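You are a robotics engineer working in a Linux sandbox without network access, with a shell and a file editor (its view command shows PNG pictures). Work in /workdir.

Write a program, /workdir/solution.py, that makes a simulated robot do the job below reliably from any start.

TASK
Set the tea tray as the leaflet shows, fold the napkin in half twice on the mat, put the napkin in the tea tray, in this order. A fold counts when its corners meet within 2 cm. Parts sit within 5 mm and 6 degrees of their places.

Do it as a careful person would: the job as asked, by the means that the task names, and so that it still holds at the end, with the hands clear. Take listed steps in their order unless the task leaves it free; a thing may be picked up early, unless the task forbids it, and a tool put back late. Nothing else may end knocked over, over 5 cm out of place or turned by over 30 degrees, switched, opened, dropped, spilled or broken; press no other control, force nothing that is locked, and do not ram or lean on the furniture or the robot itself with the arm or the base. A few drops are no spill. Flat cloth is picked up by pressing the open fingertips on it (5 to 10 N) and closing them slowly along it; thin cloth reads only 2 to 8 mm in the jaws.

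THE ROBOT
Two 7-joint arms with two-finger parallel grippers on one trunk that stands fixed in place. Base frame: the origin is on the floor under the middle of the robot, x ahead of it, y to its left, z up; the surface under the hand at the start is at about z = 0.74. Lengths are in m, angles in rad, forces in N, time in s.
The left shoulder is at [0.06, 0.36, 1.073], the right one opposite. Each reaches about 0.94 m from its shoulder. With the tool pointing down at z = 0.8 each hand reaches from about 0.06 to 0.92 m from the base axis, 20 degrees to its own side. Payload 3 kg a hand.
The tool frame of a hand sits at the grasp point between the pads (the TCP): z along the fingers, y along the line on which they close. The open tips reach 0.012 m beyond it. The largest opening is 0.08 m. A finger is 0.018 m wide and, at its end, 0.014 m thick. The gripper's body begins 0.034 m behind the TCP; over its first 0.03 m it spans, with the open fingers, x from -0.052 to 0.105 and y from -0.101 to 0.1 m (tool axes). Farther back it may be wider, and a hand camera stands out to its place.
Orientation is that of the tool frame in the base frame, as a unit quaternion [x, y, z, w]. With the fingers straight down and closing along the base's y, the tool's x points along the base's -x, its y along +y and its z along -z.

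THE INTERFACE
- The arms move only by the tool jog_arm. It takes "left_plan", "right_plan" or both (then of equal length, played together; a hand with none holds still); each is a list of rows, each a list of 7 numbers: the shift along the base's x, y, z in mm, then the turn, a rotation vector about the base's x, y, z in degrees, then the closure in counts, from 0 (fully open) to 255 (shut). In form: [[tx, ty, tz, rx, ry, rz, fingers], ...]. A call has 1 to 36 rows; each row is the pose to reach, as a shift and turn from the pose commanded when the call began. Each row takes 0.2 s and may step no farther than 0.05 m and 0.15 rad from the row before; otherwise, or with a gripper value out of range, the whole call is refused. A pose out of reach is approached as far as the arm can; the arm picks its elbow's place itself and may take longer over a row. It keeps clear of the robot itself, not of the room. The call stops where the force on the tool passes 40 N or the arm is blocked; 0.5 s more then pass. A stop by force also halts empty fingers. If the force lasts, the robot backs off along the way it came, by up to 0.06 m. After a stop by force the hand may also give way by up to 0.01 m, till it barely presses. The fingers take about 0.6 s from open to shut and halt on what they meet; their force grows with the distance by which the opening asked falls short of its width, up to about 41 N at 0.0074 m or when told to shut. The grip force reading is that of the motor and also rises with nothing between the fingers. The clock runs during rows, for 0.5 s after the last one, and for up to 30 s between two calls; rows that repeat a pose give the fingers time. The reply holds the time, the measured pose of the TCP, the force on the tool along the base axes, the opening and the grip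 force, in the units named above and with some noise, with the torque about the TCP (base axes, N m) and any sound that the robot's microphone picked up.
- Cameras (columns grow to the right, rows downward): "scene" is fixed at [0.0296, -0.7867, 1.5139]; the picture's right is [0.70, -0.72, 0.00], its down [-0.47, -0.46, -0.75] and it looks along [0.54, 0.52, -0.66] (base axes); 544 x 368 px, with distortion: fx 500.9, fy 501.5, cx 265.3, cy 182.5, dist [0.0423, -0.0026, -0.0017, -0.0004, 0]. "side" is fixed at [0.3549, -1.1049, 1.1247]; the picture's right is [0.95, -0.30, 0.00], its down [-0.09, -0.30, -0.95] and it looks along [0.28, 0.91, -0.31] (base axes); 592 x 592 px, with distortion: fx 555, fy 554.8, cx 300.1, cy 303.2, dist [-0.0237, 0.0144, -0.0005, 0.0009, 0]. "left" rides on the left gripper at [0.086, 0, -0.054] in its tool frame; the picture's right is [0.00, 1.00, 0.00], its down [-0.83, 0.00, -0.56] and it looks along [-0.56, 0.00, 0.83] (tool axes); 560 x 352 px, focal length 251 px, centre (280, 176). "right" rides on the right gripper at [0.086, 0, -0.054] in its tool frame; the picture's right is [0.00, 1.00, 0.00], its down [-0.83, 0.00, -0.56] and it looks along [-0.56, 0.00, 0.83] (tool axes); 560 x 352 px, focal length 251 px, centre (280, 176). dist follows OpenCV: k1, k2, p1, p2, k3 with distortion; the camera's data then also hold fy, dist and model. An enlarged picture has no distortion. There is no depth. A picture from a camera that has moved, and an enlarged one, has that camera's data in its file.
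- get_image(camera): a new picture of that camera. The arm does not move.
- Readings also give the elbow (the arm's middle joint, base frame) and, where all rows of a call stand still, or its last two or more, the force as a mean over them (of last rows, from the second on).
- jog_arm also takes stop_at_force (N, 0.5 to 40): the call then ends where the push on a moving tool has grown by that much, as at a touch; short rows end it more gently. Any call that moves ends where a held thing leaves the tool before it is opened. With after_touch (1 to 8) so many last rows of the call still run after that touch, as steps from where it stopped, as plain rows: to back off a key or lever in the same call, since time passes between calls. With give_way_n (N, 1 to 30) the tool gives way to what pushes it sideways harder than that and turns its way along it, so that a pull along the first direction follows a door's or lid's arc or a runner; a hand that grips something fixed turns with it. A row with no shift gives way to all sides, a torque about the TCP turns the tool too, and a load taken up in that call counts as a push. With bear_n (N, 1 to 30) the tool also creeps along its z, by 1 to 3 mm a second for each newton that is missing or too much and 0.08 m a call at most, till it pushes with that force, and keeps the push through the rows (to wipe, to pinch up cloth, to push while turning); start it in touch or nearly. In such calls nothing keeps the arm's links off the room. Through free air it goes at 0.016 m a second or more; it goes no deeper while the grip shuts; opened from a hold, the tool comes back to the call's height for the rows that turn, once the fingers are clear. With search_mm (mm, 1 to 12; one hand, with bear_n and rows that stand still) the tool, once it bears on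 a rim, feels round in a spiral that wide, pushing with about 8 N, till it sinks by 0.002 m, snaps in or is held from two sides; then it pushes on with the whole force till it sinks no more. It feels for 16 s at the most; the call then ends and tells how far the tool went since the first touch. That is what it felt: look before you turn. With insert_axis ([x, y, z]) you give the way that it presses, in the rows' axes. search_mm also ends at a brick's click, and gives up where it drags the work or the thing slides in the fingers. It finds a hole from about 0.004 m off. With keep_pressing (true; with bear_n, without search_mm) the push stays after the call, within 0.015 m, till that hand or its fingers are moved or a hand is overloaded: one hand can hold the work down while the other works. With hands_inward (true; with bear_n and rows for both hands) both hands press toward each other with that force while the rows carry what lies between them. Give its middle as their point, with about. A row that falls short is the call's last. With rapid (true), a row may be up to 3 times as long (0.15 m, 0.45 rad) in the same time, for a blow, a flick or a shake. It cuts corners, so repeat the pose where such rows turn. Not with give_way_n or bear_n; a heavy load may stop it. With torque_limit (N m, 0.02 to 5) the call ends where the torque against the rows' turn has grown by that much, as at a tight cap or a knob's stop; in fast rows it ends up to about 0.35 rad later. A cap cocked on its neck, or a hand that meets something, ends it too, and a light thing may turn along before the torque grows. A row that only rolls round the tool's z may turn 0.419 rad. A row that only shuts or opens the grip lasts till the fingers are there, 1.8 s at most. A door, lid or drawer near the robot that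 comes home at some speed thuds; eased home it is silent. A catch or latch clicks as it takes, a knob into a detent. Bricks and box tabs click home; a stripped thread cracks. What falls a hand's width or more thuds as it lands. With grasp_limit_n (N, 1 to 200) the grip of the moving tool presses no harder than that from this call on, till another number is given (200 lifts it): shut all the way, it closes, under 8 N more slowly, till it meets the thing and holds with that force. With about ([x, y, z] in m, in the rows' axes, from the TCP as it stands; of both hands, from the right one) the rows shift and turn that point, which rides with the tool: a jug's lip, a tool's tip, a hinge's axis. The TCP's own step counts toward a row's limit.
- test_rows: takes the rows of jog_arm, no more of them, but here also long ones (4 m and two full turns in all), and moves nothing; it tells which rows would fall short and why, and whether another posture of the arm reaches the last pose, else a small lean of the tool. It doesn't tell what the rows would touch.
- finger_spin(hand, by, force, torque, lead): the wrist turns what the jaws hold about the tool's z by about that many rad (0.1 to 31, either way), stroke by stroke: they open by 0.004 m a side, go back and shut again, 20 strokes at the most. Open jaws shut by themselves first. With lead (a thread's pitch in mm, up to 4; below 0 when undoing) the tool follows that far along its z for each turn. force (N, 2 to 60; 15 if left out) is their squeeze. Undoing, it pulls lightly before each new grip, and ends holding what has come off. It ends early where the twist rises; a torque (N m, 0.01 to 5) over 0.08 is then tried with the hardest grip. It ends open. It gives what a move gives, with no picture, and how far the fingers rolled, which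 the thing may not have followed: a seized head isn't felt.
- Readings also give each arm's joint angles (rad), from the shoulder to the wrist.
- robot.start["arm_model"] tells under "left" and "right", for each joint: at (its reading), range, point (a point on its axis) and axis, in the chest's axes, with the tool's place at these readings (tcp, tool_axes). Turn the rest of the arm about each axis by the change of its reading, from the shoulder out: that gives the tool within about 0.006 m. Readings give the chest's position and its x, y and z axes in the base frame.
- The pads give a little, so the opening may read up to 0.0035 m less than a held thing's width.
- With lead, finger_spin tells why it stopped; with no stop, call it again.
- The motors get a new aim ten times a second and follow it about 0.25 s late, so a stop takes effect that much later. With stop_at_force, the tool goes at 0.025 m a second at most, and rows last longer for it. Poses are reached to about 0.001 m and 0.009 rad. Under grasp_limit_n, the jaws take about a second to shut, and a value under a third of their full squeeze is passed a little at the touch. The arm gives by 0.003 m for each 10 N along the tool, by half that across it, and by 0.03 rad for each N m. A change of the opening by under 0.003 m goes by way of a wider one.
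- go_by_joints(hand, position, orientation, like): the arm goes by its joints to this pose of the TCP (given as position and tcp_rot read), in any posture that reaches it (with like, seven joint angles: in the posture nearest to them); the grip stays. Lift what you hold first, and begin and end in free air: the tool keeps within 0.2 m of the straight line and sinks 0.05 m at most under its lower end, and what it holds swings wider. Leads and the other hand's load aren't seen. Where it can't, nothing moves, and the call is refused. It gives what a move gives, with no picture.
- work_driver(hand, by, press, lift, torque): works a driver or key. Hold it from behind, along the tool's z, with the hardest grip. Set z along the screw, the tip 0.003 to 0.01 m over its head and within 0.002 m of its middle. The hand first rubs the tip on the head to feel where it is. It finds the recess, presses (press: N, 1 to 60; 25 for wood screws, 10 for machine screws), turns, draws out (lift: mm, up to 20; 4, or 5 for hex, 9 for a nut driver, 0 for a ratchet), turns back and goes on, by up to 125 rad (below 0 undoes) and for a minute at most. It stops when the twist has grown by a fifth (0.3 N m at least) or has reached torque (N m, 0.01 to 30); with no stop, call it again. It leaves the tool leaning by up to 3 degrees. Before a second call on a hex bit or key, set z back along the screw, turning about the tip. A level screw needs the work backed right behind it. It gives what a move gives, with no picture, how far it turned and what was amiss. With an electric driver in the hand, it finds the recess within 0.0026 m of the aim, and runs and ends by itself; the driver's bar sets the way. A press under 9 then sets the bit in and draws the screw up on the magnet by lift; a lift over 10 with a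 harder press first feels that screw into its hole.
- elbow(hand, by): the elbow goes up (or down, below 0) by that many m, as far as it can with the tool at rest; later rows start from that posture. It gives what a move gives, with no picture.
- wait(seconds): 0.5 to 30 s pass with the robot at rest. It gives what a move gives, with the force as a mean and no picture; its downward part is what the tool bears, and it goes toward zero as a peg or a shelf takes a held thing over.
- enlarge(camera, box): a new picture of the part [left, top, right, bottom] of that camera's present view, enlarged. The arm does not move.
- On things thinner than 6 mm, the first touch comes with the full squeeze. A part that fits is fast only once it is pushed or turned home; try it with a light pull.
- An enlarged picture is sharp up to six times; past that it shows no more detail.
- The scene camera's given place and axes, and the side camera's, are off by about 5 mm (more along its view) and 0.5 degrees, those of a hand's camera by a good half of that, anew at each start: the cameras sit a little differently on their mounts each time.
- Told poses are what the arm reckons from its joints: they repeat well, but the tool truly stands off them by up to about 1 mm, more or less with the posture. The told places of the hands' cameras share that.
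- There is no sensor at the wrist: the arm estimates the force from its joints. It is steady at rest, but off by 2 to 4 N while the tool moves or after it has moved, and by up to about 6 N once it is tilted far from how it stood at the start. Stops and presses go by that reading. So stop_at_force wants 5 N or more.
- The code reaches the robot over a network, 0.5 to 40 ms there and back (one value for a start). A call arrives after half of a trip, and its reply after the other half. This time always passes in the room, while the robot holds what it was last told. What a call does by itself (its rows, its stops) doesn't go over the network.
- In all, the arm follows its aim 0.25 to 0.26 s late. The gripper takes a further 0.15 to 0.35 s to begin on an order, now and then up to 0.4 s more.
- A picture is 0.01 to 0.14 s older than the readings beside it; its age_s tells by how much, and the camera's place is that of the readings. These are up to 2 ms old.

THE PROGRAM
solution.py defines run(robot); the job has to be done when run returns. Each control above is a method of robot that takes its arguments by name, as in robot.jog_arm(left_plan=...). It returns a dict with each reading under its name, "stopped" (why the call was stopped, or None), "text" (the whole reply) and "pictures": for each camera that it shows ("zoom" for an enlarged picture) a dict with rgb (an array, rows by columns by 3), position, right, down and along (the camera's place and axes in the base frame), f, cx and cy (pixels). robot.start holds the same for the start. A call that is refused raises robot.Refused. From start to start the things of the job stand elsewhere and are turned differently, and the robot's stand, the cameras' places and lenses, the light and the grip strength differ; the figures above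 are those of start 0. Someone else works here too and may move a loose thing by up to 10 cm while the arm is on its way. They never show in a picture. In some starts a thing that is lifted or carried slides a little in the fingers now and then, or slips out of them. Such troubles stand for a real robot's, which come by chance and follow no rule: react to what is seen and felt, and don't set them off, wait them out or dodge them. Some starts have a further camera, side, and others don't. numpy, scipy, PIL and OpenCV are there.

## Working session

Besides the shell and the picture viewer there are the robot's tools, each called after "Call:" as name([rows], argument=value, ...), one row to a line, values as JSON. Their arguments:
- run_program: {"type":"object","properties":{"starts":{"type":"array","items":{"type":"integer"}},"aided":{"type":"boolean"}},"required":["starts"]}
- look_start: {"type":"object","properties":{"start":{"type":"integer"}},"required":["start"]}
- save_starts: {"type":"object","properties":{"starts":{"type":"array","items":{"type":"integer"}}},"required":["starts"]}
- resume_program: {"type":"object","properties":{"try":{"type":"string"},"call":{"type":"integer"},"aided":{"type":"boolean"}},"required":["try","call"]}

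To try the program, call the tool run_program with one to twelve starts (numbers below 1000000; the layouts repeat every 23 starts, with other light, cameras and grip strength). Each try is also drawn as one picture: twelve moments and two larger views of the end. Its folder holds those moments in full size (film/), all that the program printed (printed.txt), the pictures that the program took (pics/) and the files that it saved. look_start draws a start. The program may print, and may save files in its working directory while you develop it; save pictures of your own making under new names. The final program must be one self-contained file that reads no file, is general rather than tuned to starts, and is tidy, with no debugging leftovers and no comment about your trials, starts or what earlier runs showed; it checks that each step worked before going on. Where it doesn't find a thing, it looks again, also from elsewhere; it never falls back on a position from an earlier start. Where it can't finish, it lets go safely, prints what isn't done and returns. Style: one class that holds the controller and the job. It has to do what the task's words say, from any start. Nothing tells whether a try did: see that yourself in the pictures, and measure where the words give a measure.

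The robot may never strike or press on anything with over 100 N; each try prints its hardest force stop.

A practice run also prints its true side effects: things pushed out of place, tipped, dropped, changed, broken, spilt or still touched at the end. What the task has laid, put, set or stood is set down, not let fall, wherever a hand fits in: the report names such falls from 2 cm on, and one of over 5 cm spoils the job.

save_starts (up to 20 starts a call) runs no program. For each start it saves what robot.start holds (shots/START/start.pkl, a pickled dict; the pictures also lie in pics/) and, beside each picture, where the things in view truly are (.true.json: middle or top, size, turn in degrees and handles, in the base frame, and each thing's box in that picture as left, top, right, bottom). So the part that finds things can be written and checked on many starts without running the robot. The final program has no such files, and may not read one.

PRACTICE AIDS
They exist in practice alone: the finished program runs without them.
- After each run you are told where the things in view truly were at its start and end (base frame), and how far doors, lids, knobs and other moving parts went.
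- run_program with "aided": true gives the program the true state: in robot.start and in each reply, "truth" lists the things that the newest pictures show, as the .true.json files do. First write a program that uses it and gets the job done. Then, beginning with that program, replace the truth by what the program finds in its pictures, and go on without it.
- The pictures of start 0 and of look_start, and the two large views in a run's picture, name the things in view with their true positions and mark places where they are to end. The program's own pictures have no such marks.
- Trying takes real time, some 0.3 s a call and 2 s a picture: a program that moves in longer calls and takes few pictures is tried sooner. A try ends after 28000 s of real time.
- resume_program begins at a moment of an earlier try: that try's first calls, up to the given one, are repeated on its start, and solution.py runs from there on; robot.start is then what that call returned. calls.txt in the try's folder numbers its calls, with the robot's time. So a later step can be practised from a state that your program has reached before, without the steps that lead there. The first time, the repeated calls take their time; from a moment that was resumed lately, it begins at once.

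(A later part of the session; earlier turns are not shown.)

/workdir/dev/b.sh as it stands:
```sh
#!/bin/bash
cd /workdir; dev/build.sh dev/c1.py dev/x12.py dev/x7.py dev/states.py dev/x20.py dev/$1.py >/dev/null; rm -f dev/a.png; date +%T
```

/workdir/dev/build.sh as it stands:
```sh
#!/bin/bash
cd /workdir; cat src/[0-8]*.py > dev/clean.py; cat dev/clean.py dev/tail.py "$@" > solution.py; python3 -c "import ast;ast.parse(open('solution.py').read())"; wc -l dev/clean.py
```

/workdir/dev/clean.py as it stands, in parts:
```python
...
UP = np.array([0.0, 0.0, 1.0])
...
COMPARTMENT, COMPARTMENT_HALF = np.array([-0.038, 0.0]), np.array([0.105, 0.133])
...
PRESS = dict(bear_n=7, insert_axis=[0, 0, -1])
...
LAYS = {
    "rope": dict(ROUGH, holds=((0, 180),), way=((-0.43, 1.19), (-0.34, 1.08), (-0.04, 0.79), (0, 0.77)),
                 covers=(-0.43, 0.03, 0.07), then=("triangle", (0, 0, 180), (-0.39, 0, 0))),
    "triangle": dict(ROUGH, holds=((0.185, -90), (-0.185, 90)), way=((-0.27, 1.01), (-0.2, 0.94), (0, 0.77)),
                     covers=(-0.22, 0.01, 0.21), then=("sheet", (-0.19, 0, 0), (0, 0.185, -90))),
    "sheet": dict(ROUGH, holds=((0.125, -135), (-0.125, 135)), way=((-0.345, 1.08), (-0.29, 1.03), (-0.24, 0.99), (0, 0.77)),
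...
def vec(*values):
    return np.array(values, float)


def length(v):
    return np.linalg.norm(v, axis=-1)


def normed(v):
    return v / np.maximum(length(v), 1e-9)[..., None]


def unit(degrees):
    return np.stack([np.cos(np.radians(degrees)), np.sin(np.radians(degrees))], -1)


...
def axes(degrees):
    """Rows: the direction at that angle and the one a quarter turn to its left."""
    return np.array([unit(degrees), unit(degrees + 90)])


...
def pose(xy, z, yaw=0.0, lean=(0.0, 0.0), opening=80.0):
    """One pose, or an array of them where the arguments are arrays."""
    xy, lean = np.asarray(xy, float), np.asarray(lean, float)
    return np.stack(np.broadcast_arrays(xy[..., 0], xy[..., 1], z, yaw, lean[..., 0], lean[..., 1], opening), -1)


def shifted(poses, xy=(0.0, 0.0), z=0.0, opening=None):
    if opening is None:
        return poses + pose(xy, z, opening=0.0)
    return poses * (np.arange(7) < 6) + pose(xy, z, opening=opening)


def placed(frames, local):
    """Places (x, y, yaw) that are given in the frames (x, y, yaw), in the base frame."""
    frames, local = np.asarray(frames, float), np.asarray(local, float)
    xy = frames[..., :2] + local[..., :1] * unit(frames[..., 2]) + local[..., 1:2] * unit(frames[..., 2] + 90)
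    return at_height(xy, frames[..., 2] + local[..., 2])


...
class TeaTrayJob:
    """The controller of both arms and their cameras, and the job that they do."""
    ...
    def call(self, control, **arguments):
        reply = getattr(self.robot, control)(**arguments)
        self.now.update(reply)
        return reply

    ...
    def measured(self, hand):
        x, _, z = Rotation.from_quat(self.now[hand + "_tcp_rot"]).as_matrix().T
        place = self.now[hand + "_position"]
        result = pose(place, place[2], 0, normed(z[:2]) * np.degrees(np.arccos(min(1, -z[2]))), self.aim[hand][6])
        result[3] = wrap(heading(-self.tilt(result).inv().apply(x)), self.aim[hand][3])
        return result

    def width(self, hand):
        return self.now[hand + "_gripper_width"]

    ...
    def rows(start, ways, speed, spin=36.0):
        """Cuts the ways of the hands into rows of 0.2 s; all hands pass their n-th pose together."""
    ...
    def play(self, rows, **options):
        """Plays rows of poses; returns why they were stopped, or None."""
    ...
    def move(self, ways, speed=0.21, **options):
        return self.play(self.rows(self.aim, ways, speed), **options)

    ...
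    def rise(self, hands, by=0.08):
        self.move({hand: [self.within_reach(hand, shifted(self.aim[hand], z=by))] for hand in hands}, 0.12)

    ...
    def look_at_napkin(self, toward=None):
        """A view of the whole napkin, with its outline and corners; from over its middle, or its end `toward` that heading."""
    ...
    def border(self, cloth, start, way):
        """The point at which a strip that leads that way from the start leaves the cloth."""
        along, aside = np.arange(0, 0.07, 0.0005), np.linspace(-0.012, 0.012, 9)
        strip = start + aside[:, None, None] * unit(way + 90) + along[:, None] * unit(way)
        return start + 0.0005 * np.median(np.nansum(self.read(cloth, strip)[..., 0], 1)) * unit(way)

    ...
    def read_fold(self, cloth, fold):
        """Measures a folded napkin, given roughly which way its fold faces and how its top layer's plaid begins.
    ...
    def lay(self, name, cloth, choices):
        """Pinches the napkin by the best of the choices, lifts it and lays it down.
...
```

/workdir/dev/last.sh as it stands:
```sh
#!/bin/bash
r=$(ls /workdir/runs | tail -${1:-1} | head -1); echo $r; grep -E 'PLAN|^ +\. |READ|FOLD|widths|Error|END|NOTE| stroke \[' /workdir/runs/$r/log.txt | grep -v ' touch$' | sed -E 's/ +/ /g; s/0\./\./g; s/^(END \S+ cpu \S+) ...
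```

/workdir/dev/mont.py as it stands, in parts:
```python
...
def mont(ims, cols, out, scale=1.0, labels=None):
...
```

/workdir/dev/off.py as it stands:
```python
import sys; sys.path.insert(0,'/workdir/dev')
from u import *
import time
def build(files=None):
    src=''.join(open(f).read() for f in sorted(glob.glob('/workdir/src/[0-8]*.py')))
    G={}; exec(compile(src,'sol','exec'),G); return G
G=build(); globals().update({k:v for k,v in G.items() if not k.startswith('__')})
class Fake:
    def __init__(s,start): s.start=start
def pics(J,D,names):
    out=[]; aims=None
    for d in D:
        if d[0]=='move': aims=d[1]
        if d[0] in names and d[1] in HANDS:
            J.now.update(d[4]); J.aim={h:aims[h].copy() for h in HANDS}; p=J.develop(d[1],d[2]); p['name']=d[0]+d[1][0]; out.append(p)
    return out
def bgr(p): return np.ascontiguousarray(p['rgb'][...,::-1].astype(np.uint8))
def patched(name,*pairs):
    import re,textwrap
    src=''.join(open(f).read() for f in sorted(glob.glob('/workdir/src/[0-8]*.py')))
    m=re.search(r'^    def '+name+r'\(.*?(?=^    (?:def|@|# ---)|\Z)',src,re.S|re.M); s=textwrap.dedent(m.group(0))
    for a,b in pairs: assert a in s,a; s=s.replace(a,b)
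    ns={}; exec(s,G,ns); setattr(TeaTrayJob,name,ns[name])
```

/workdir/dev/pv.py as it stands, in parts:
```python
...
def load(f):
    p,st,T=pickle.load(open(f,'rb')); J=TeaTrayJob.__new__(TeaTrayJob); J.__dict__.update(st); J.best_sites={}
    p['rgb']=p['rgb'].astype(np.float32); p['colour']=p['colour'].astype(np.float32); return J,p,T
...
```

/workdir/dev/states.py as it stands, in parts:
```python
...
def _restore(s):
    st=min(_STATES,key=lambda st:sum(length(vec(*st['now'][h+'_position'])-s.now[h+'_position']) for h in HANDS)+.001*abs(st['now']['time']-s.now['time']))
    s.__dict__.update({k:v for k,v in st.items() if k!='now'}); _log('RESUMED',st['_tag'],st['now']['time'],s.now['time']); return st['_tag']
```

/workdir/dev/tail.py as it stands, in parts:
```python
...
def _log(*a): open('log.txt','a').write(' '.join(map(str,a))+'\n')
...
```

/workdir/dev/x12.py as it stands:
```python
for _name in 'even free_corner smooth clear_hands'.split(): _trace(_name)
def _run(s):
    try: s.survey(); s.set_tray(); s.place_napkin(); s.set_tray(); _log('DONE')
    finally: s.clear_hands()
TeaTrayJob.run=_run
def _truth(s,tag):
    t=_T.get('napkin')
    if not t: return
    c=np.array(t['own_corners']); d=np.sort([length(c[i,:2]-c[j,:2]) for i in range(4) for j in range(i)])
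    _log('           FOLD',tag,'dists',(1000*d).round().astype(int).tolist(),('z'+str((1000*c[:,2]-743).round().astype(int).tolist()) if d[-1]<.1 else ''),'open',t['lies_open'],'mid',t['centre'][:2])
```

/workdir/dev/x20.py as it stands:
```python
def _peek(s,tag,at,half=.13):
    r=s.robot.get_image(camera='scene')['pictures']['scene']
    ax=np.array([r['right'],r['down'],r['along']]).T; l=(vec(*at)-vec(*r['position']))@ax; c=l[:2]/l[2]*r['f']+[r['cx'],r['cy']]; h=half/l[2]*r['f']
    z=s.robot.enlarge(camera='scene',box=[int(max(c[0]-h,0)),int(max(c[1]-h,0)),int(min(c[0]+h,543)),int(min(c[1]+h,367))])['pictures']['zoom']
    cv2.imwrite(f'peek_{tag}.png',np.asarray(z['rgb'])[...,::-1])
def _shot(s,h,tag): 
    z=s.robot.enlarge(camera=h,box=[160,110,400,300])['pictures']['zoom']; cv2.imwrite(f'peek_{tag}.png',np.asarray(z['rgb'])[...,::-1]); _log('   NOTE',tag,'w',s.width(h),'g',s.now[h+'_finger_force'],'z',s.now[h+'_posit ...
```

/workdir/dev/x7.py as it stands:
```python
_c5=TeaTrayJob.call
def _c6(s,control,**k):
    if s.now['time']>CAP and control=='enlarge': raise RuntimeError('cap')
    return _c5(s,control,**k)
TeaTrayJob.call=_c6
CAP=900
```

View /workdir/dev/a.png

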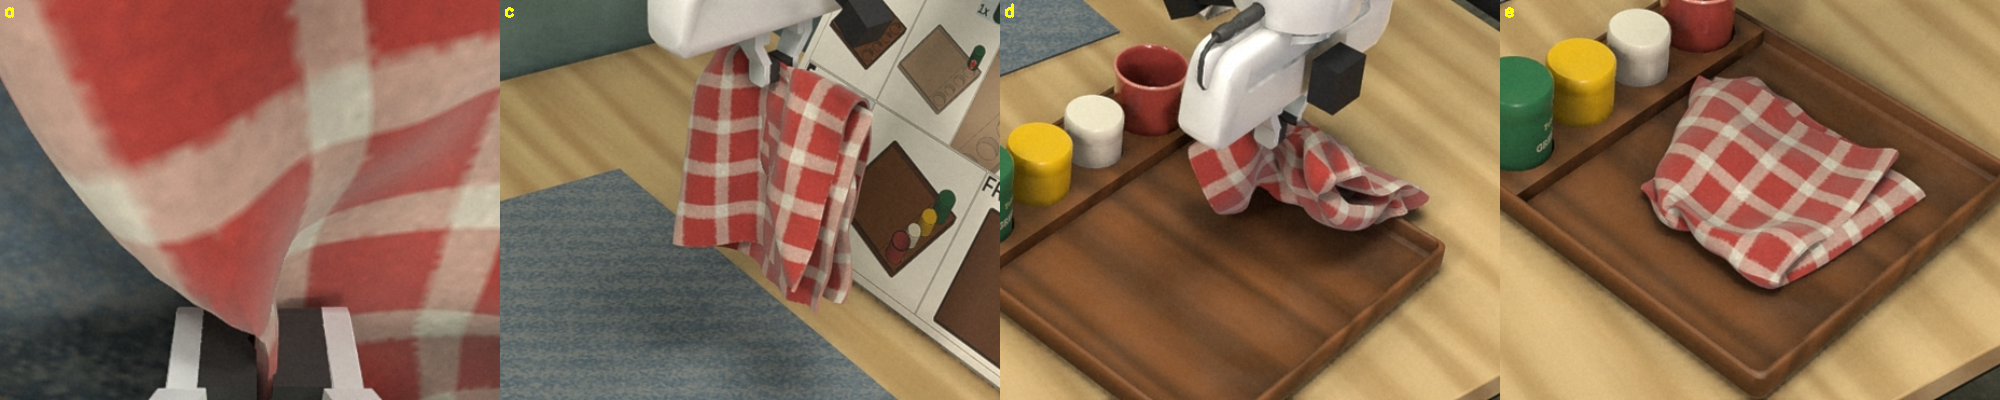

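```bash
cd /workdir/dev; cat > x25.py <<'E'
import os,time
V=int(os.getcwd().split('/')[-1][:3])-92
DEPTH,OPEN,BEAR,ASIDE,APEX,TURN=.042,60,12,0.0,False,90
ARC=((-0.16,1.02),(-0.16,0.905),(-0.115,0.889),(-0.075,0.868),(-0.04,0.835),(-0.015,0.80),(0,0.775))
RIM=((-0.3,1.02),(-0.3,0.90),(-0.22,0.875),(-0.15,0.83),(-0.08,0.795),(0,0.775))
WAY,AHEAD=(ARC,RIM,None)[V],.058
if V==2: DEPTH,OPEN,APEX,TURN,AHEAD=.04,50,True,112,.088; WAY=((-0.2,1.06),(-0.2,0.962),(-0.14,0.942),(-0.09,0.908),(-0.045,0.858),(-0.015,0.805),(0,0.775))
PRESS['bear_n']=BEAR
LAYS['carry'].update(thin=(0.0008,),depths=None if APEX else (DEPTH,),opening=OPEN,thick=.02,leave=DEPTH+.008,way=WAY)
def _sites(s,name,_f=TeaTrayJob.sites):
    if name!='carry': return _f(s,name)
    return placed(placed(s.tray,[[*COMPARTMENT,t] for t in (TURN,-TURN)]),(AHEAD,0,0)),np.zeros(2)
TeaTrayJob.sites=_sites
def _draw(s,rows,_f=TeaTrayJob.draw):
    h=list(rows)[0]; _log('NOTE w',s.width(h)); z=rows[h][:,2]; m=np.nonzero(z>WAY[1][1]+.03)[0][-1]; n=np.nonzero(z>WAY[-3][1])[0][-1]
    s.play({h:rows[h][:m]}); _peek(s,'c',s.aim[h][:3]-.1*UP,.15)
    s.play({h:rows[h][m:n]}); _peek(s,'d',s.aim[h][:3]-.06*UP,.15)
    r=_f(s,{h:rows[h][n:]}); _peek(s,'e',s.aim[h][:3],.15); return r
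TeaTrayJob.draw=_draw
def _let_go(s,hands,shift,press):
    h=hands[0]; a=s.aim[h]; d=normed(shift)
    s.play({h:np.array([shifted(a,.004*k*d,opening=8*k) for k in (0,1,2,2,2)])})
    s.move({h:[shifted(s.aim[h],shift-.008*d,z=.002)]},.04); s.rise(hands,.09)
TeaTrayJob.let_go=_let_go
def _run(s):
    _log('NOTE',V,time.ctime())
    _restore(s); fold=s.read_fold(s.look_at_napkin(toward=s._fold['facing']+225),s._fold)
    cloth, way = fold["cloth"], fold["facing"]+45*APEX
    nose = cloth['inside'][np.argmax(cloth['inside']@unit(way))] if APEX else s.border(cloth, fold["tops"][::2].mean(0) + 0.125 * unit(way)+ASIDE*unit(way+90), way)
    plan = s.lay("carry", cloth, [(0, vec(*(nose - DEPTH * unit(way)), way + 90)[None])])
    f=plan['site'][2]-45*APEX
    s.read_fold(s.look_at_napkin(toward=f+225),dict(fold,facing=f)); _peek(s,'f',[*s.napkin.mean(0),.75],.14)
    _log('NOTE',time.ctime())
TeaTrayJob.run=_run
CAP=6000
E
cat pk.py; ./b.sh x25
```

```text
import sys,glob,cv2,os
from pv import mont
r=sorted(glob.glob('/workdir/runs/*'))[-1]
fs=sorted(glob.glob(r+'/peek_*.png')); H=int(sys.argv[2]) if len(sys.argv)>2 else 330
ims=[cv2.imread(f) for f in fs]; ims=[cv2.resize(i,(i.shape[1]*H//i.shape[0],H)) for i in ims]
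ims=[i[:,max((i.shape[1]-H*5//4)//2,0):][:,:H*5//4] for i in ims]
mont(ims,int(sys.argv[1]),'/workdir/dev/a.png',1,[os.path.basename(f)[5:-4] for f in fs])
07:32:43
```

Call:
resume_program(try="085_start24", call=283, aided=true)

```text
start 24: the program ran to its end; ended at 584 s after 25 calls; force stops 0; side effects: none; picture: runs/092_start24/film.png
truly, at the start (base frame, m): tea tray middle [0.684, 0.455, 0.751], turned -78.0 degrees; tea caddy middle [0.867, -0.374, 0.776], turned -127.0 degrees; sugar tin middle [0.778, -0.447, 0.767], turned 17.0 degrees; milk powder tin middle [0.691, -0.345, 0.765], turned 46.0 degrees; enamel cup middle [0.565, -0.432, 0.771], turned 130.0 degrees; napkin middle [0.728, -0.033, 0.761], its own corners [[0.774, -0.114, 0.745], [0.736, -0.01, 0.744], [0.603, 0.085, 0.745], [0.727, -0.104, 0.744]], 29% lying open; mat top [0.73, -0.045, 0.743], turned 90.0 degrees; tea tray top [0.676, 0.492, 0.746], turned -78.0 degrees; tea tray leaflet middle [0.378, 0.017, 0.873], turned 91.0 degrees
truly, at the end (base frame, m): tea tray middle [0.684, 0.455, 0.751], turned -78.0 degrees; tea caddy middle [0.804, 0.37, 0.782], turned -127.0 degrees; sugar tin middle [0.738, 0.357, 0.773], turned 47.0 degrees; milk powder tin middle [0.677, 0.344, 0.771], turned 48.0 degrees; enamel cup middle [0.611, 0.33, 0.777], turned 153.0 degrees; napkin middle [0.692, 0.492, 0.756], its own corners [[0.637, 0.407, 0.751], [0.636, 0.398, 0.755], [0.664, 0.387, 0.755], [0.647, 0.417, 0.747]], 22% lying open; mat top [0.73, -0.045, 0.743], turned 90.0 degrees; tea tray top [0.676, 0.492, 0.746], turned -78.0 degrees
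```

Call:
resume_program(try="085_start24", call=283, aided=true)

```text
start 24: the program ran to its end; ended at 585 s after 25 calls; force stops 0; side effects: none; picture: runs/093_start24/film.png
truly, at the start (base frame, m): tea tray middle [0.684, 0.455, 0.751], turned -78.0 degrees; tea caddy middle [0.867, -0.374, 0.776], turned -127.0 degrees; sugar tin middle [0.778, -0.447, 0.767], turned 17.0 degrees; milk powder tin middle [0.691, -0.345, 0.765], turned 46.0 degrees; enamel cup middle [0.565, -0.432, 0.771], turned 130.0 degrees; napkin middle [0.728, -0.033, 0.761], its own corners [[0.774, -0.114, 0.745], [0.736, -0.01, 0.744], [0.603, 0.085, 0.745], [0.727, -0.104, 0.744]], 29% lying open; mat top [0.73, -0.045, 0.743], turned 90.0 degrees; tea tray top [0.676, 0.492, 0.746], turned -78.0 degrees; tea tray leaflet middle [0.378, 0.017, 0.873], turned 91.0 degrees
truly, at the end (base frame, m): tea tray middle [0.684, 0.455, 0.751], turned -78.0 degrees; tea caddy middle [0.804, 0.37, 0.782], turned -127.0 degrees; sugar tin middle [0.738, 0.357, 0.773], turned 47.0 degrees; milk powder tin middle [0.677, 0.344, 0.771], turned 48.0 degrees; enamel cup middle [0.611, 0.33, 0.777], turned 153.0 degrees; napkin middle [0.677, 0.479, 0.753], its own corners [[0.617, 0.381, 0.752], [0.618, 0.378, 0.759], [0.64, 0.397, 0.753], [0.605, 0.448, 0.747]], 26% lying open; mat top [0.73, -0.045, 0.743], turned 90.0 degrees; tea tray top [0.676, 0.492, 0.746], turned -78.0 degrees
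```

Call:
resume_program(try="085_start24", call=283, aided=true)

```text
start 24: the program ran to its end; ended at 587 s after 26 calls; force stops 0; side effects: none; picture: runs/094_start24/film.png
truly, at the start (base frame, m): tea tray middle [0.684, 0.455, 0.751], turned -78.0 degrees; tea caddy middle [0.867, -0.374, 0.776], turned -127.0 degrees; sugar tin middle [0.778, -0.447, 0.767], turned 17.0 degrees; milk powder tin middle [0.691, -0.345, 0.765], turned 46.0 degrees; enamel cup middle [0.565, -0.432, 0.771], turned 130.0 degrees; napkin middle [0.728, -0.033, 0.761], its own corners [[0.774, -0.114, 0.745], [0.736, -0.01, 0.744], [0.603, 0.085, 0.745], [0.727, -0.104, 0.744]], 29% lying open; mat top [0.73, -0.045, 0.743], turned 90.0 degrees; tea tray top [0.676, 0.492, 0.746], turned -78.0 degrees; tea tray leaflet middle [0.378, 0.017, 0.873], turned 91.0 degrees
truly, at the end (base frame, m): tea tray middle [0.684, 0.455, 0.751], turned -78.0 degrees; tea caddy middle [0.804, 0.37, 0.782], turned -127.0 degrees; sugar tin middle [0.738, 0.357, 0.773], turned 47.0 degrees; milk powder tin middle [0.677, 0.344, 0.771], turned 48.0 degrees; enamel cup middle [0.611, 0.33, 0.777], turned 153.0 degrees; napkin middle [0.645, 0.514, 0.755], its own corners [[0.75, 0.509, 0.753], [0.75, 0.49, 0.757], [0.74, 0.511, 0.758], [0.745, 0.509, 0.747]], 22% lying open; mat top [0.73, -0.045, 0.743], turned 90.0 degrees; tea tray top [0.676, 0.492, 0.746], turned -78.0 degrees
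```

```bash
cd /workdir/dev; cat > pk.py <<'E'
import sys,glob,cv2,os
from pv import mont
rs=sorted(glob.glob('/workdir/runs/*'))[-(int(sys.argv[3]) if len(sys.argv)>3 else 1):]
fs=[f for r in rs for f in sorted(glob.glob(r+'/peek_*.png'))]; H=int(sys.argv[2]) if len(sys.argv)>2 else 330
ims=[cv2.imread(f) for f in fs]; ims=[cv2.resize(i,(i.shape[1]*H//i.shape[0],H)) for i in ims]
ims=[i[:,max((i.shape[1]-H*5//4)//2,0):][:,:H*5//4] for i in ims]
mont(ims,int(sys.argv[1]),'/workdir/dev/a.png',1,[f.split('/')[-2][:3]+os.path.basename(f)[5:-4] for f in fs])
E
for k in 3 2 1; do ./last.sh $k | tail -n +5 | grep -v END; done; python3 pk.py 4 340 3
```

```text
 PLAN carry cost -.21 site [.7306, .5019, 372.25] l [.616 .021] -104>102 t0 L0
 . l[.6174, .0167, .7568] F[-8.2, 3.3, 12.5] w.0047 g6.8 
NOTE w .0031
 FOLD dists [9, 14, 22, 30, 34, 34] z[8, 12, 12, 4] open .22 mid [.692, .492]
 READ none
NOTE Thu Dec 24 07:35:54 2026
 PLAN carry cost -.21 site [.7306, .5019, 372.25] l [.616 .021] -104>102 t0 L0
 . l[.6179, .0169, .7568] F[-9.2, 1.2, 11.4] w.0027 g22.3 
NOTE w .0027
 FOLD dists [3, 28, 29, 62, 68, 71] z[9, 16, 10, 4] open .26 mid [.677, .479]
 READ [[-10, -9], [-18, -18], [1, -9]] w [-13, 44] [.47 .95] true [[], [[6, -6], [6, -9], [32, 3]]]
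NOTE Thu Dec 24 07:39:29 2026
 PLAN carry cost -.19 site [.5872, .5045, 17.25] l [ .598 -.03 ] -59>-100 t0 L0
 . l[.605, -.0338, .7569] F[-5.8, -2.6, 11.4] w.0023 g14.8 
NOTE w .0023
 FOLD dists [5, 5, 10, 19, 20, 23] z[10, 14, 15, 4] open .22 mid [.645, .514]
 READ [[-8, 12], [-16, 6], [-19, -6]] w [-32, -80] [.9 .77] true [[], [[-4, -8], [-20, 2], [3, -1], [-2, -4]]]
NOTE Thu Dec 24 07:42:28 2026
```

View /workdir/dev/a.png

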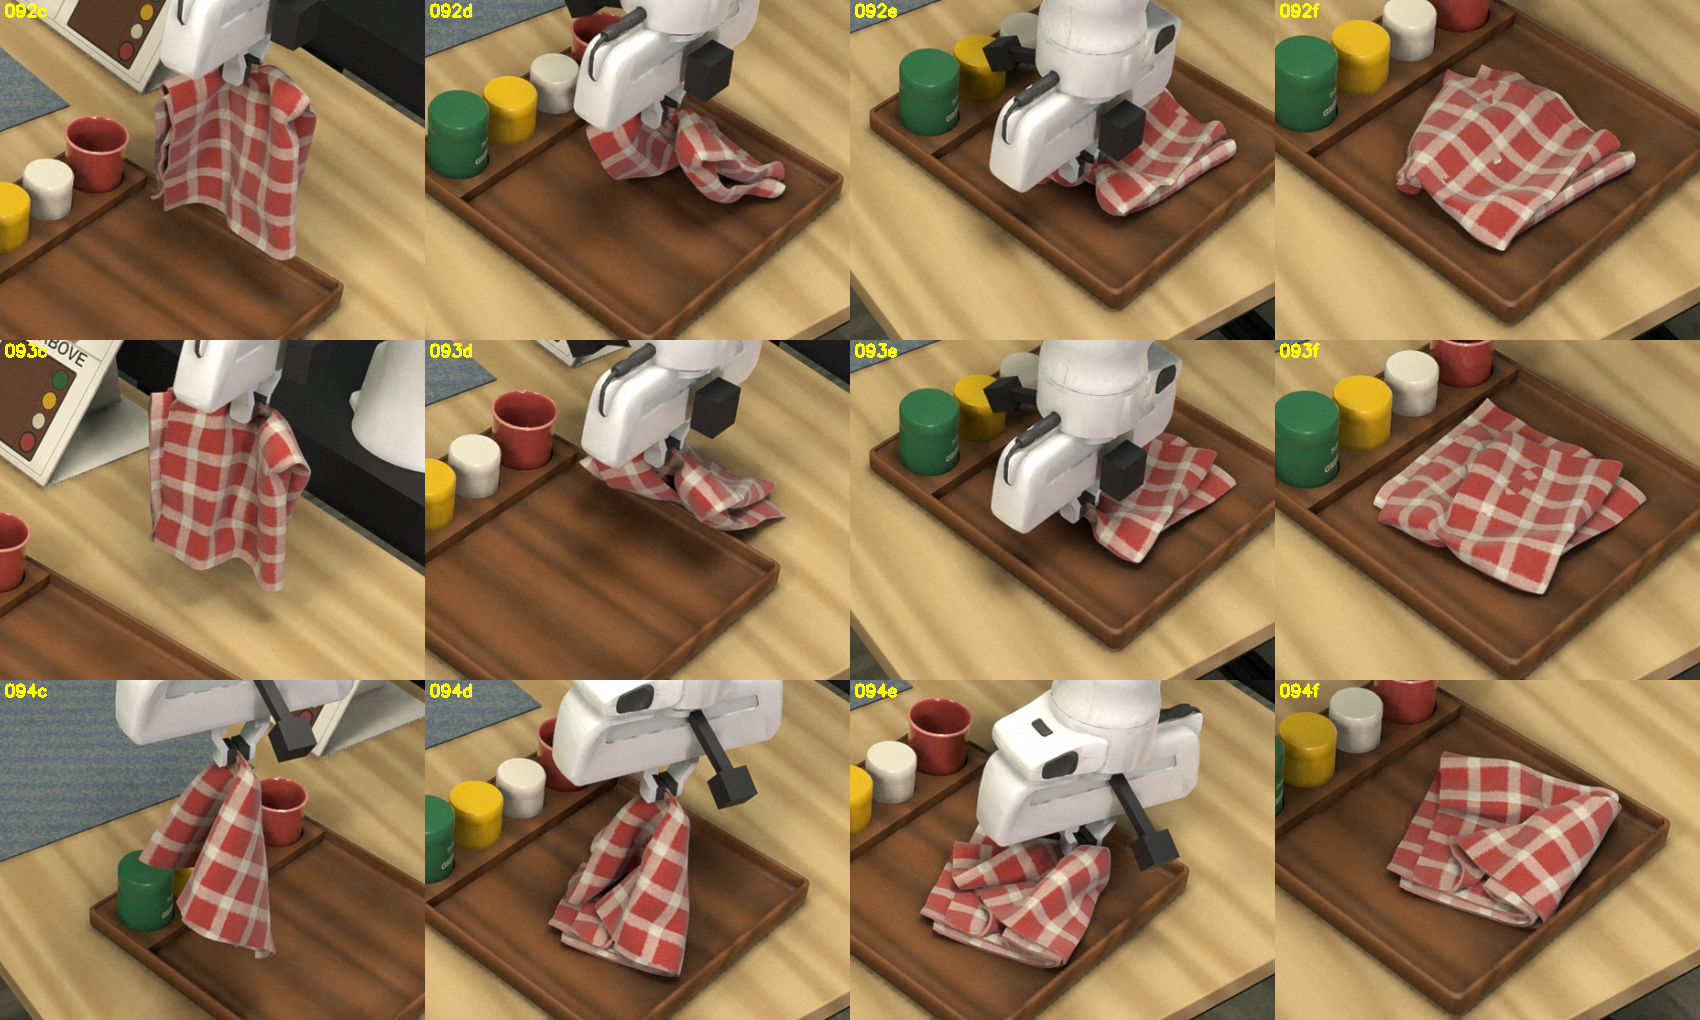

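```bash
cd /workdir/dev; tail -26 ../runs/092_start24/calls.txt | cut -c1-90; cat tail.py | head -60
```

```text
283 547.4 s enlarge
284 548.4 s jog_arm
285 548.4 s enlarge
286 551.6 s jog_arm
287 551.6 s get_image
288 553.2 s jog_arm
289 554.9 s jog_arm
290 557.8 s jog_arm
291 559.7 s jog_arm
292 567.4 s jog_arm
293 571.5 s jog_arm
294 571.5 s get_image
295 571.6 s enlarge
296 574.5 s jog_arm
297 574.5 s get_image
298 574.5 s enlarge
299 576.4 s jog_arm
300 576.4 s get_image
301 576.5 s enlarge
302 578.0 s jog_arm
303 579.7 s jog_arm
304 581.0 s jog_arm
305 583.3 s jog_arm
306 583.3 s enlarge
307 583.6 s get_image
308 583.6 s enlarge


# ======== development tail
import pickle, traceback, time as _time
np.set_printoptions(precision=4,suppress=True,linewidth=200)
def _log(*a): open('log.txt','a').write(' '.join(map(str,a))+'\n')
def _fmt(v):
    if isinstance(v,np.ndarray): return str(np.round(v,4).tolist()) if v.size<=10 else f'<{v.shape}>'
    if isinstance(v,dict): return '<pic>' if 'rgb' in v else '<cloth>' if 'layers' in v else '{'+', '.join(f'{k}:{_fmt(x)}' for k,x in v.items())+'}'
    if isinstance(v,(list,tuple)): return '['+', '.join(map(_fmt,v[:8]))+']'
    if isinstance(v,(float,np.floating)): return f'{v:.4f}'
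    return str(v)
_depth=[0]; _T={}; _n=[0]; _stack=[]
def _trace(name):
    f=getattr(TeaTrayJob,name)
    def g(s,*a,**k):
        _log(f"{s.now['time']:6.1f} #{getattr(s,'_calls',0)} "+'  '*_depth[0]+name,_fmt(a),_fmt(k) if k else ''); _depth[0]+=1; _stack.append(name)
        try: r=f(s,*a,**k)
        finally: _depth[0]-=1; _stack.pop()
        if r is not None: _log('        '+'  '*_depth[0]+'-> '+name,_fmt(r))
        return r
    setattr(TeaTrayJob,name,g)
_call=TeaTrayJob.call
def _call2(s,control,**k):
    r=_call(s,control,**k); s._calls=getattr(s,'_calls',0)+1
    for t in r.get('truth') or []: _T[t['name']+('T' if 'top' in t else '')]=t
    hs=[h for h in HANDS if h+'_plan' in k]
    if control=='jog_arm':
        extra=[l for l in r['text'].split('\n') if not l.startswith(('time','left_','right_','chest','stops so far')) and 'joints allow' not in l and 'hardest press' not in l and 'head pan' not in l and l.strip()]
        if extra or 'bear_n' in k or 'grasp_limit_n' in k:
            _log('          '+'  '*_depth[0]+'.',' '.join(f"{h[0]}{s.now[h+'_position']} F{s.now[h+'_force']} w{s.width(h)} g{s.now[h+'_finger_force']}" for h in hs),' / '.join('touch' if 'as much as' in e else e[:200] for e in extra))
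    return r
TeaTrayJob.call=_call2
_pic=TeaTrayJob.picture
def _pic2(s,hand,around=None):
    p=_pic(s,hand,around); _n[0]+=1
    name=f"p{_n[0]:03d}_{'_'.join(_stack[-2:])}"
    st={k:v for k,v in s.__dict__.items() if k not in('robot','now','best_sites')}; st['now']={k:v for k,v in s.now.items() if k not in('pictures','truth','arm_model')}
    pickle.dump((dict(p,rgb=p['rgb'].astype(np.uint8),colour=p['colour'].astype(np.float16)),st,dict(_T)),open(name+'.pkl','wb'))
    t=_T.get('napkin'); _log('          '+'  '*_depth[0]+'pic',name,hand,(f"open {t['lies_open']} {t['own_corners']}" if t and CLOTH_LOG else ''))
    return p
TeaTrayJob.picture=_pic2
CLOTH_LOG=False
for _name in 'survey set_tray seat search look_at_tray tray_is_set pick put insert release'.split(): _trace(_name)
def run(robot):
    job=TeaTrayJob(robot)
    try: job.run()
    except Exception as e: _log(''.join(l for l in traceback.format_tb(e.__traceback__) if ', in g\n' not in l)[-900:],repr(e)); print(repr(e))
    _log('END',job.now['time'],'cpu',round(_time.process_time(),1),_fmt(job.parts),_fmt(job.tray))
```

```bash
cd /workdir/runs; for r in 08[1-9]* 09*; do echo $r $(stat -c %w $r | cut -c12-19) $(stat -c %w $r/log.txt | cut -c12-19) $(stat -c %y $r/log.txt | cut -c12-19) $(stat -c %y $r/film.png | cut -c12-19); done; nproc; cd ../dev; python3 - <<'E'
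import json,glob,numpy as np
for k in range(23):
    T={}
    for f in glob.glob(f'/workdir/shots/{k}/pics/*.true.json'):
        j=json.load(open(f)); j=j if isinstance(j,list) else j.get('things',j)
        for t in j: T[t['name']+('T' if 'top' in t else '')]=t
    tr=T['tea tray']; m=T['matT']; c=np.array(tr.get('centre',tr.get('middle'))[:2]); y=tr.get('turned_deg',tr.get('turn',tr.get('turn_deg')))
    if k==0: print(tr)
    d=np.array(m['top'][:2])-c; a=(np.degrees(np.arctan2(d[1],d[0]))-y+180)%360-180
    print(k,c.round(2),round(y),'mat at',round(a),round(np.hypot(*d),2))
E
```

```text
081_start3 06:20:43 06:22:10 06:22:14 00:00:00
082_start24 06:23:19 06:36:30 06:44:13 00:00:00
083_start24 06:46:27 06:46:28 06:46:45 00:00:00
084_start24 06:49:17 06:49:18 06:51:56 00:00:00
085_start24 06:53:37 06:53:38 06:56:58 00:00:00
086_start24 06:58:37 07:02:03 07:03:04 00:00:00
087_start24 07:05:45 07:05:46 07:08:17 00:00:00
088_start24 07:09:45 07:09:46 07:11:53 00:00:00
089_start24 07:13:47 07:13:48 07:16:04 00:00:00
090_start24 07:19:33 07:19:35 07:21:58 00:00:00
091_start24 07:27:38 07:27:39 07:30:18 00:00:00
092_start24 07:33:09 07:33:11 07:35:54 00:00:00
093_start24 07:36:46 07:36:47 07:39:29 00:00:00
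094_start24 07:40:19 07:40:20 07:42:28 00:00:00
2
{'name': 'tea tray', 'centre': [0.597, -0.429, 0.751], 'size': [0.3, 0.28, 0.022], 'yaw': 28.0, 'tilt': 0, 'foot_top_z': [0.74, 0.762]}Traceback (most recent call last):
  File "<stdin>", line 9, in <module>
TypeError: unsupported operand type(s) for -: 'float' and 'NoneType'
```

```bash
cd /workdir/dev; python3 - <<'E'
import json,glob,numpy as np
for k in range(23):
    T={}
    for f in glob.glob(f'/workdir/shots/{k}/pics/*.true.json'):
        j=json.load(open(f)); j=j if isinstance(j,list) else j.get('things',j)
        for t in j: T[t['name']+('T' if 'top' in t else '')]=t
    tr=T['tea tray']; m=T['matT']; c=np.array(tr['centre'][:2]); y=tr['yaw']
    d=np.array(m['top'][:2])-c; a=(np.degrees(np.arctan2(d[1],d[0]))-y+180)%360-180
    print(k,c.round(2),round(y),'mat',m['top'][:2],'at',round(a),round(np.hypot(*d),2))
E
cat > x26.py <<'E'
import os,time
V=int(os.getcwd().split('/')[-1][:3])-95
def _tr(s,tag,f,peek=True):
    s.call('get_image',camera='scene'); c=np.array(_T['napkin']['own_corners'])[[2,1,0,3]]; d=c-c[0]; d[:,:2]=d[:,:2]@axes(f).T
    _log('NOTE',tag,'max',round(1000*length(c[:,None]-c).max()),'topz',c[0,2],(1000*d[1:]).round().astype(int).tolist())
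    if peek: _peek(s,tag,(c.mean(0)+s.aim['left'][:3])/2 if tag!='f' else [*_T['napkin']['centre'][:2],.75],.15)
def _run(s):
    h='left'; s.aim[h][3]=102; s.aim[h]=s.measured(h); s.aim[h][6]=0; f=192.25; u=unit(f); site=vec(.6739,.4896)+.07*u
    P=lambda x,z,t,o=0: pose(site+x*u,z,f+90-360,-t*u,o)
    s.move({h:[shifted(s.aim[h],z=.03),P(-.14,.95,0)]},.1); _tr(s,'a',f)
    s.move({h:[P(-.14,.92,35)]},.07); _tr(s,'b',f)
    s.move({h:[P(-.13,.885,38),P(-.09,.862,42)]},.07); _tr(s,'c',f)
    s.move({h:[P(-.045,.83,45),P(0,.80,45)]},.07); _tr(s,'d',f)
    s.play({h:np.array([P(0,.8,45,o) for o in (10,20,30,30)])}); s.move({h:[P(.035,.803,45,30),P(.06,.86,45,30)]},.05); s.move({h:[P(.06,.95,0,30)]},.2); _tr(s,'f',f)
TeaTrayJob.run=_run
CAP=6000
E
./b.sh x26
```

```text
0 [ 0.6  -0.43] 28 mat [0.57, 0.045] at 65 0.47
1 [0.68 0.45] -78 mat [0.73, -0.045] at -7 0.5
2 [0.73 0.41] -26 mat [0.73, -0.095] at -64 0.5
07:45:53Traceback (most recent call last):
  File "<stdin>", line 7, in <module>
KeyError: 'matT'
```

Call:
resume_program(try="092_start24", call=293, aided=true)

```text
start 24: the program ran to its end; ended at 586 s after 21 calls; force stops 0; side effects: none; picture: runs/095_start24/film.png
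truly, at the start (base frame, m): tea tray middle [0.684, 0.455, 0.751], turned -78.0 degrees; tea caddy middle [0.867, -0.374, 0.776], turned -127.0 degrees; sugar tin middle [0.778, -0.447, 0.767], turned 17.0 degrees; milk powder tin middle [0.691, -0.345, 0.765], turned 46.0 degrees; enamel cup middle [0.565, -0.432, 0.771], turned 130.0 degrees; napkin middle [0.728, -0.033, 0.761], its own corners [[0.774, -0.114, 0.745], [0.736, -0.01, 0.744], [0.603, 0.085, 0.745], [0.727, -0.104, 0.744]], 29% lying open; mat top [0.73, -0.045, 0.743], turned 90.0 degrees; tea tray top [0.676, 0.492, 0.746], turned -78.0 degrees; tea tray leaflet middle [0.378, 0.017, 0.873], turned 91.0 degrees
truly, at the end (base frame, m): tea tray middle [0.684, 0.455, 0.751], turned -78.0 degrees; tea caddy middle [0.804, 0.37, 0.782], turned -127.0 degrees; sugar tin middle [0.738, 0.357, 0.773], turned 47.0 degrees; milk powder tin middle [0.677, 0.344, 0.771], turned 48.0 degrees; enamel cup middle [0.611, 0.33, 0.777], turned 153.0 degrees; napkin middle [0.699, 0.498, 0.767], its own corners [[0.734, 0.572, 0.747], [0.772, 0.579, 0.747], [0.746, 0.59, 0.75], [0.749, 0.556, 0.747]], 20% lying open; mat top [0.73, -0.045, 0.743], turned 90.0 degrees; tea tray top [0.676, 0.492, 0.746], turned -78.0 degrees
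```

```bash
cd /workdir/dev; ./last.sh; python3 pk.py 5 300
```

```text
095_start24
NOTE a max 67 topz .811 [[18, 20, -33], [36, 26, -30], [40, 42, -32]]
NOTE b max 67 topz .786 [[20, 16, -36], [41, 15, -34], [41, 37, -38]]
NOTE c max 46 topz .747 [[-24, 18, 0], [22, 14, 1], [19, 31, -1]]
 . l[.6607, .4871, .8375] F[1.0, 1.7, 1.8] w.0027 g3.7 left hand out of reach, approached as far as the arm can: row 4 (row 4: joint 6 at its end (1 is at the shoulder); short by .013 m and .017 rad)
NOTE d max 42 topz .747 [[-26, 15, 1], [16, 16, 0], [6, 36, 1]]
 . l[.6576, .4862, .8372] F[.9, 1.3, 2.0] w.0031 g2.8 left hand out of reach, approached as far as the arm can: row 1 (row 1: joint 6 at its end (1 is at the shoulder); short by .007 m and .0 rad)
NOTE f max 39 topz .75 [[-23, 16, -3], [16, 15, -3], [4, 34, -3]]
END 585.7 cpu .6
```

View /workdir/dev/a.png

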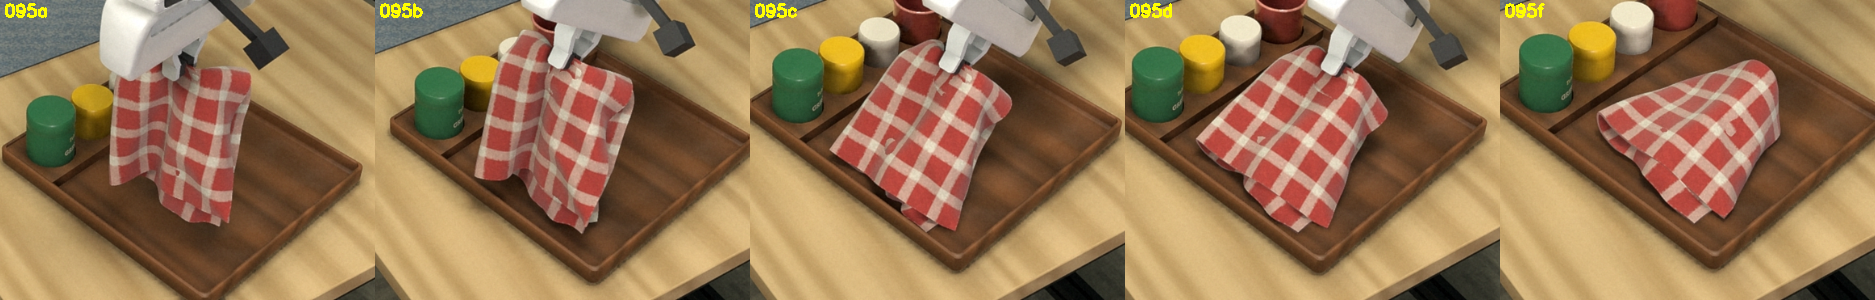

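```bash
cd /workdir/dev; cat > lay.py <<'E'
import json,glob,numpy as np,cv2
from pv import mont
ims=[]
for k in range(23):
    T={}
    for kk in (k,k+23):
      for f in glob.glob(f'/workdir/shots/{kk}/pics/*.true.json'):
        j=json.load(open(f)); j=j if isinstance(j,list) else j.get('things',j)
        for t in j: T.setdefault(t['name']+('T' if 'top' in t else ''),t)
    im=np.full((330,230,3),255,np.uint8); P=lambda p:(int((p[0]-.1)*230),int(165-p[1]*230))
    def box(c,s,y,col):
        u=np.array([np.cos(np.radians(y)),np.sin(np.radians(y))]); v=np.array([-u[1],u[0]])
        cv2.polylines(im,[np.array([P(np.array(c[:2])+a*s[0]/2*u+b*s[1]/2*v) for a,b in((1,1),(1,-1),(-1,-1),(-1,1))])],True,col,1); return u,v
    tr=T.get('tea tray'); m=T.get('matT'); l=T.get('tea tray leaflet')
    if m: box(m['top'],m['size'],m['yaw'],(200,100,0))
    if l: box(l['centre'],l['size'],l['yaw'],(0,0,0))
    if tr:
        u,v=box(tr['centre'],tr['size'],tr['yaw'],(0,60,120))
        for y in(.0986,.0335,-.03,-.097): cv2.circle(im,P(np.array(tr['centre'][:2])+.107*u+y*v),6,(0,0,255),-1)
    for s in(1,-1): cv2.circle(im,P((.06,.36*s)),int(.8*230),(190,190,190),1)
    ims.append(im)
mont(ims,8,'/workdir/dev/a.png',1,[str(k) for k in range(23)])
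E
python3 lay.py
```

```text
(no output)
```

View /workdir/dev/a.png

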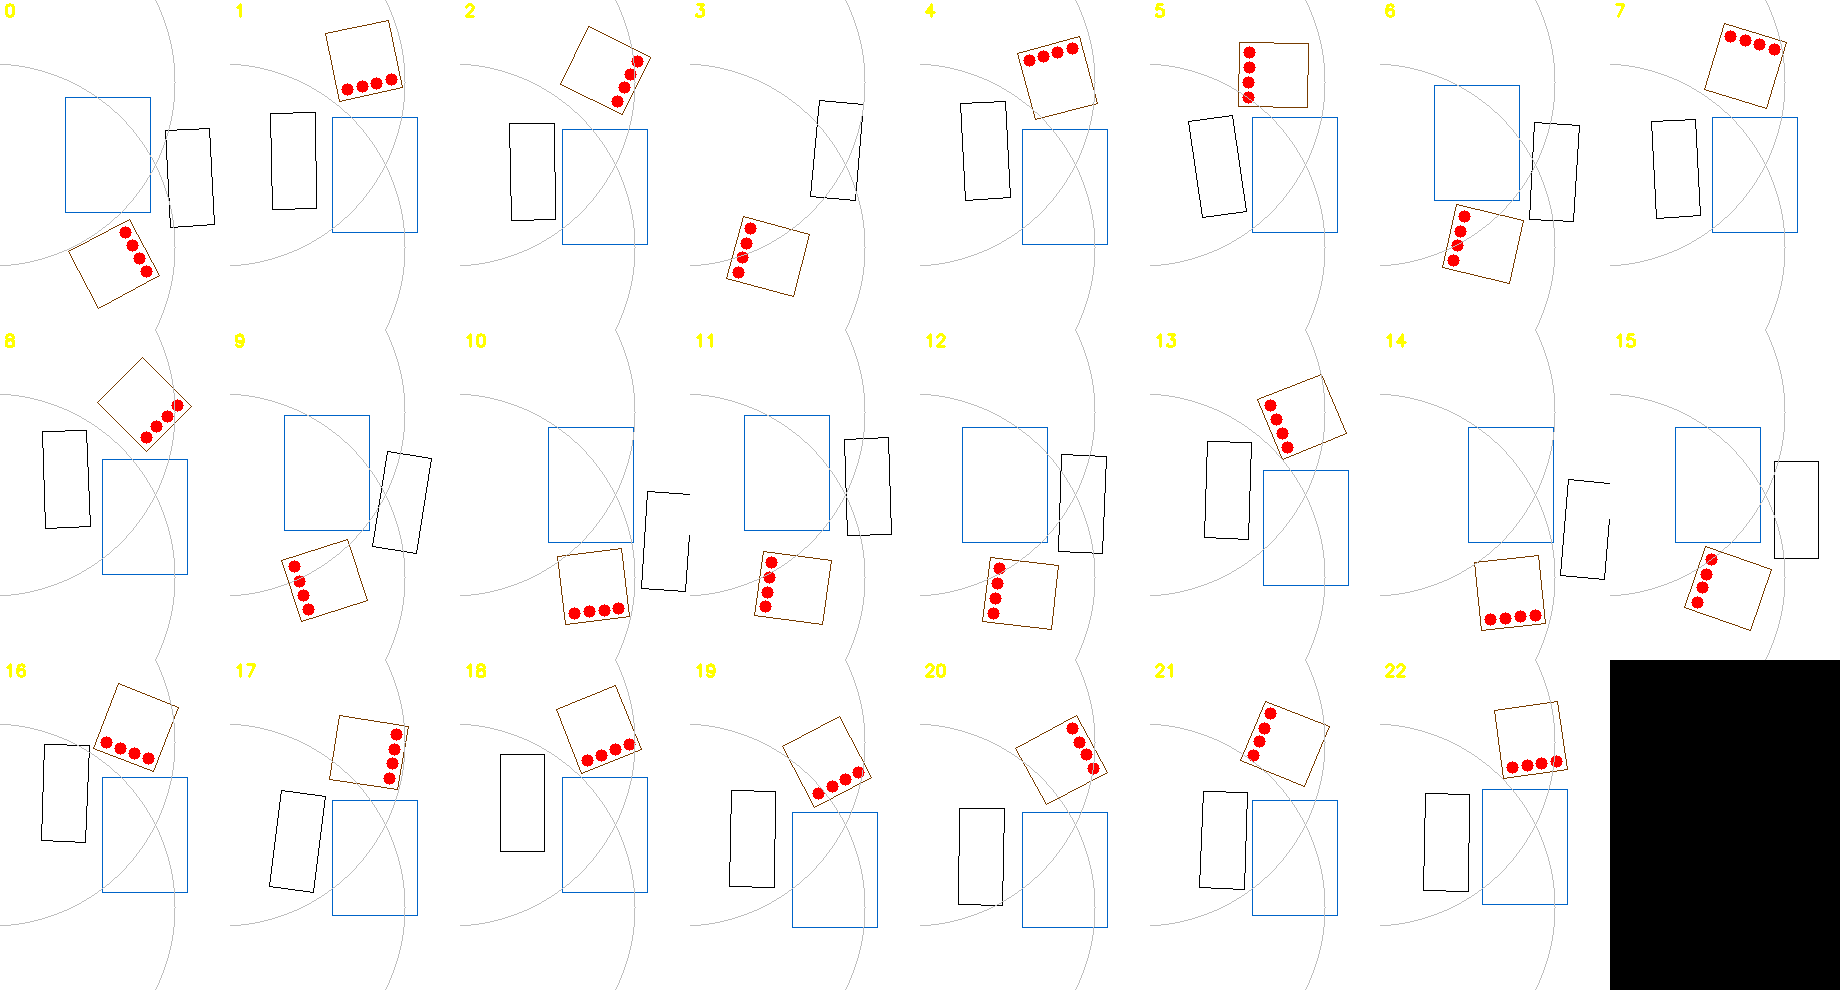

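```bash
cd /workdir/dev; tail -27 ../runs/094_start24/calls.txt | head -14 | tr '\n' ';'; grep -E "pinch|let_go" ../runs/094_start24/log.txt | cut -c1-200
cat > x27.py <<'E'
import os,time
V=int(os.getcwd().split('/')[-1][:3])-96
def _tr(s,tag,f,peek=True):
    s.call('get_image',camera='scene'); c=np.array(_T['napkin']['own_corners'])[[2,1,0,3]]; d=c-c[0]; d[:,:2]=d[:,:2]@axes(f).T
    _log('NOTE',tag,'max',round(1000*length(c[:,None]-c).max()),'top',c[0],(1000*d[1:]).round().astype(int).tolist())
    if peek: _peek(s,tag,[*_T['napkin']['centre'][:2],.77],.17)
def _run(s):
    h='left'; s.aim[h][3]=-59; s.aim[h]=s.measured(h); s.aim[h][6]=0
    P=lambda x,y,z,f,o=0: pose((x,y),z,f-270,(0,0),o)
    C=vec(.76,.07); A=lambda f,z,r: P(*(C+r*unit(f)),z,f)
    s.move({h:[A(210,.81,.19)]},.05); _tr(s,'a',210,False)
    s.move({h:[A(195,.81,.2),A(180,.81,.205),A(165,.81,.21),A(150,.81,.22)]},.06); _tr(s,'b',150)
    s.move({h:[P(.53,.24,.81,135),P(.48,.32,.81,120),P(.46,.40,.81,100),P(.47,.47,.81,75)]},.06); _tr(s,'c',90)
    s.move({h:[P(.52,.51,.82,50),P(.6,.53,.82,35)]},.06); _tr(s,'d',45)
    s.move({h:[P(.68,.545,.81,35),P(.735,.565,.778,35)]},.06); _tr(s,'e',35)
    a=s.aim[h]; d=unit(35)
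    s.play({h:np.array([shifted(a,.004*k*d,opening=8*k) for k in (0,1,2,2,2)])})
    s.move({h:[shifted(s.aim[h],.04*d,z=.002)]},.04); s.move({h:[shifted(s.aim[h],z=.2)]},.2); _tr(s,'f',35)
TeaTrayJob.run=_run
CAP=6000
E
./b.sh x27
```

```text
283 547.4 s enlarge;284 548.4 s jog_arm;285 548.4 s enlarge;286 551.9 s jog_arm;287 551.9 s get_image;288 553.5 s jog_arm;289 555.0 s jog_arm;290 557.9 s jog_arm;291 559.8 s jog_arm;292 567.5 s jog_arm;293 573.0 s jog_arm;294 573.0 s get_image;295 573.1 s enlarge;296 576.8 s jog_arm; 551.9 #281   pinch [{left:{down:[0.5839, -0.0436, 0.758, -58.5464, 0.0, 0.0, 50.0], sweep:[0.0213, 0.013], bare:False, thin:0.0008, thick:0.0200}}] 
          -> pinch True
08:01:33
```

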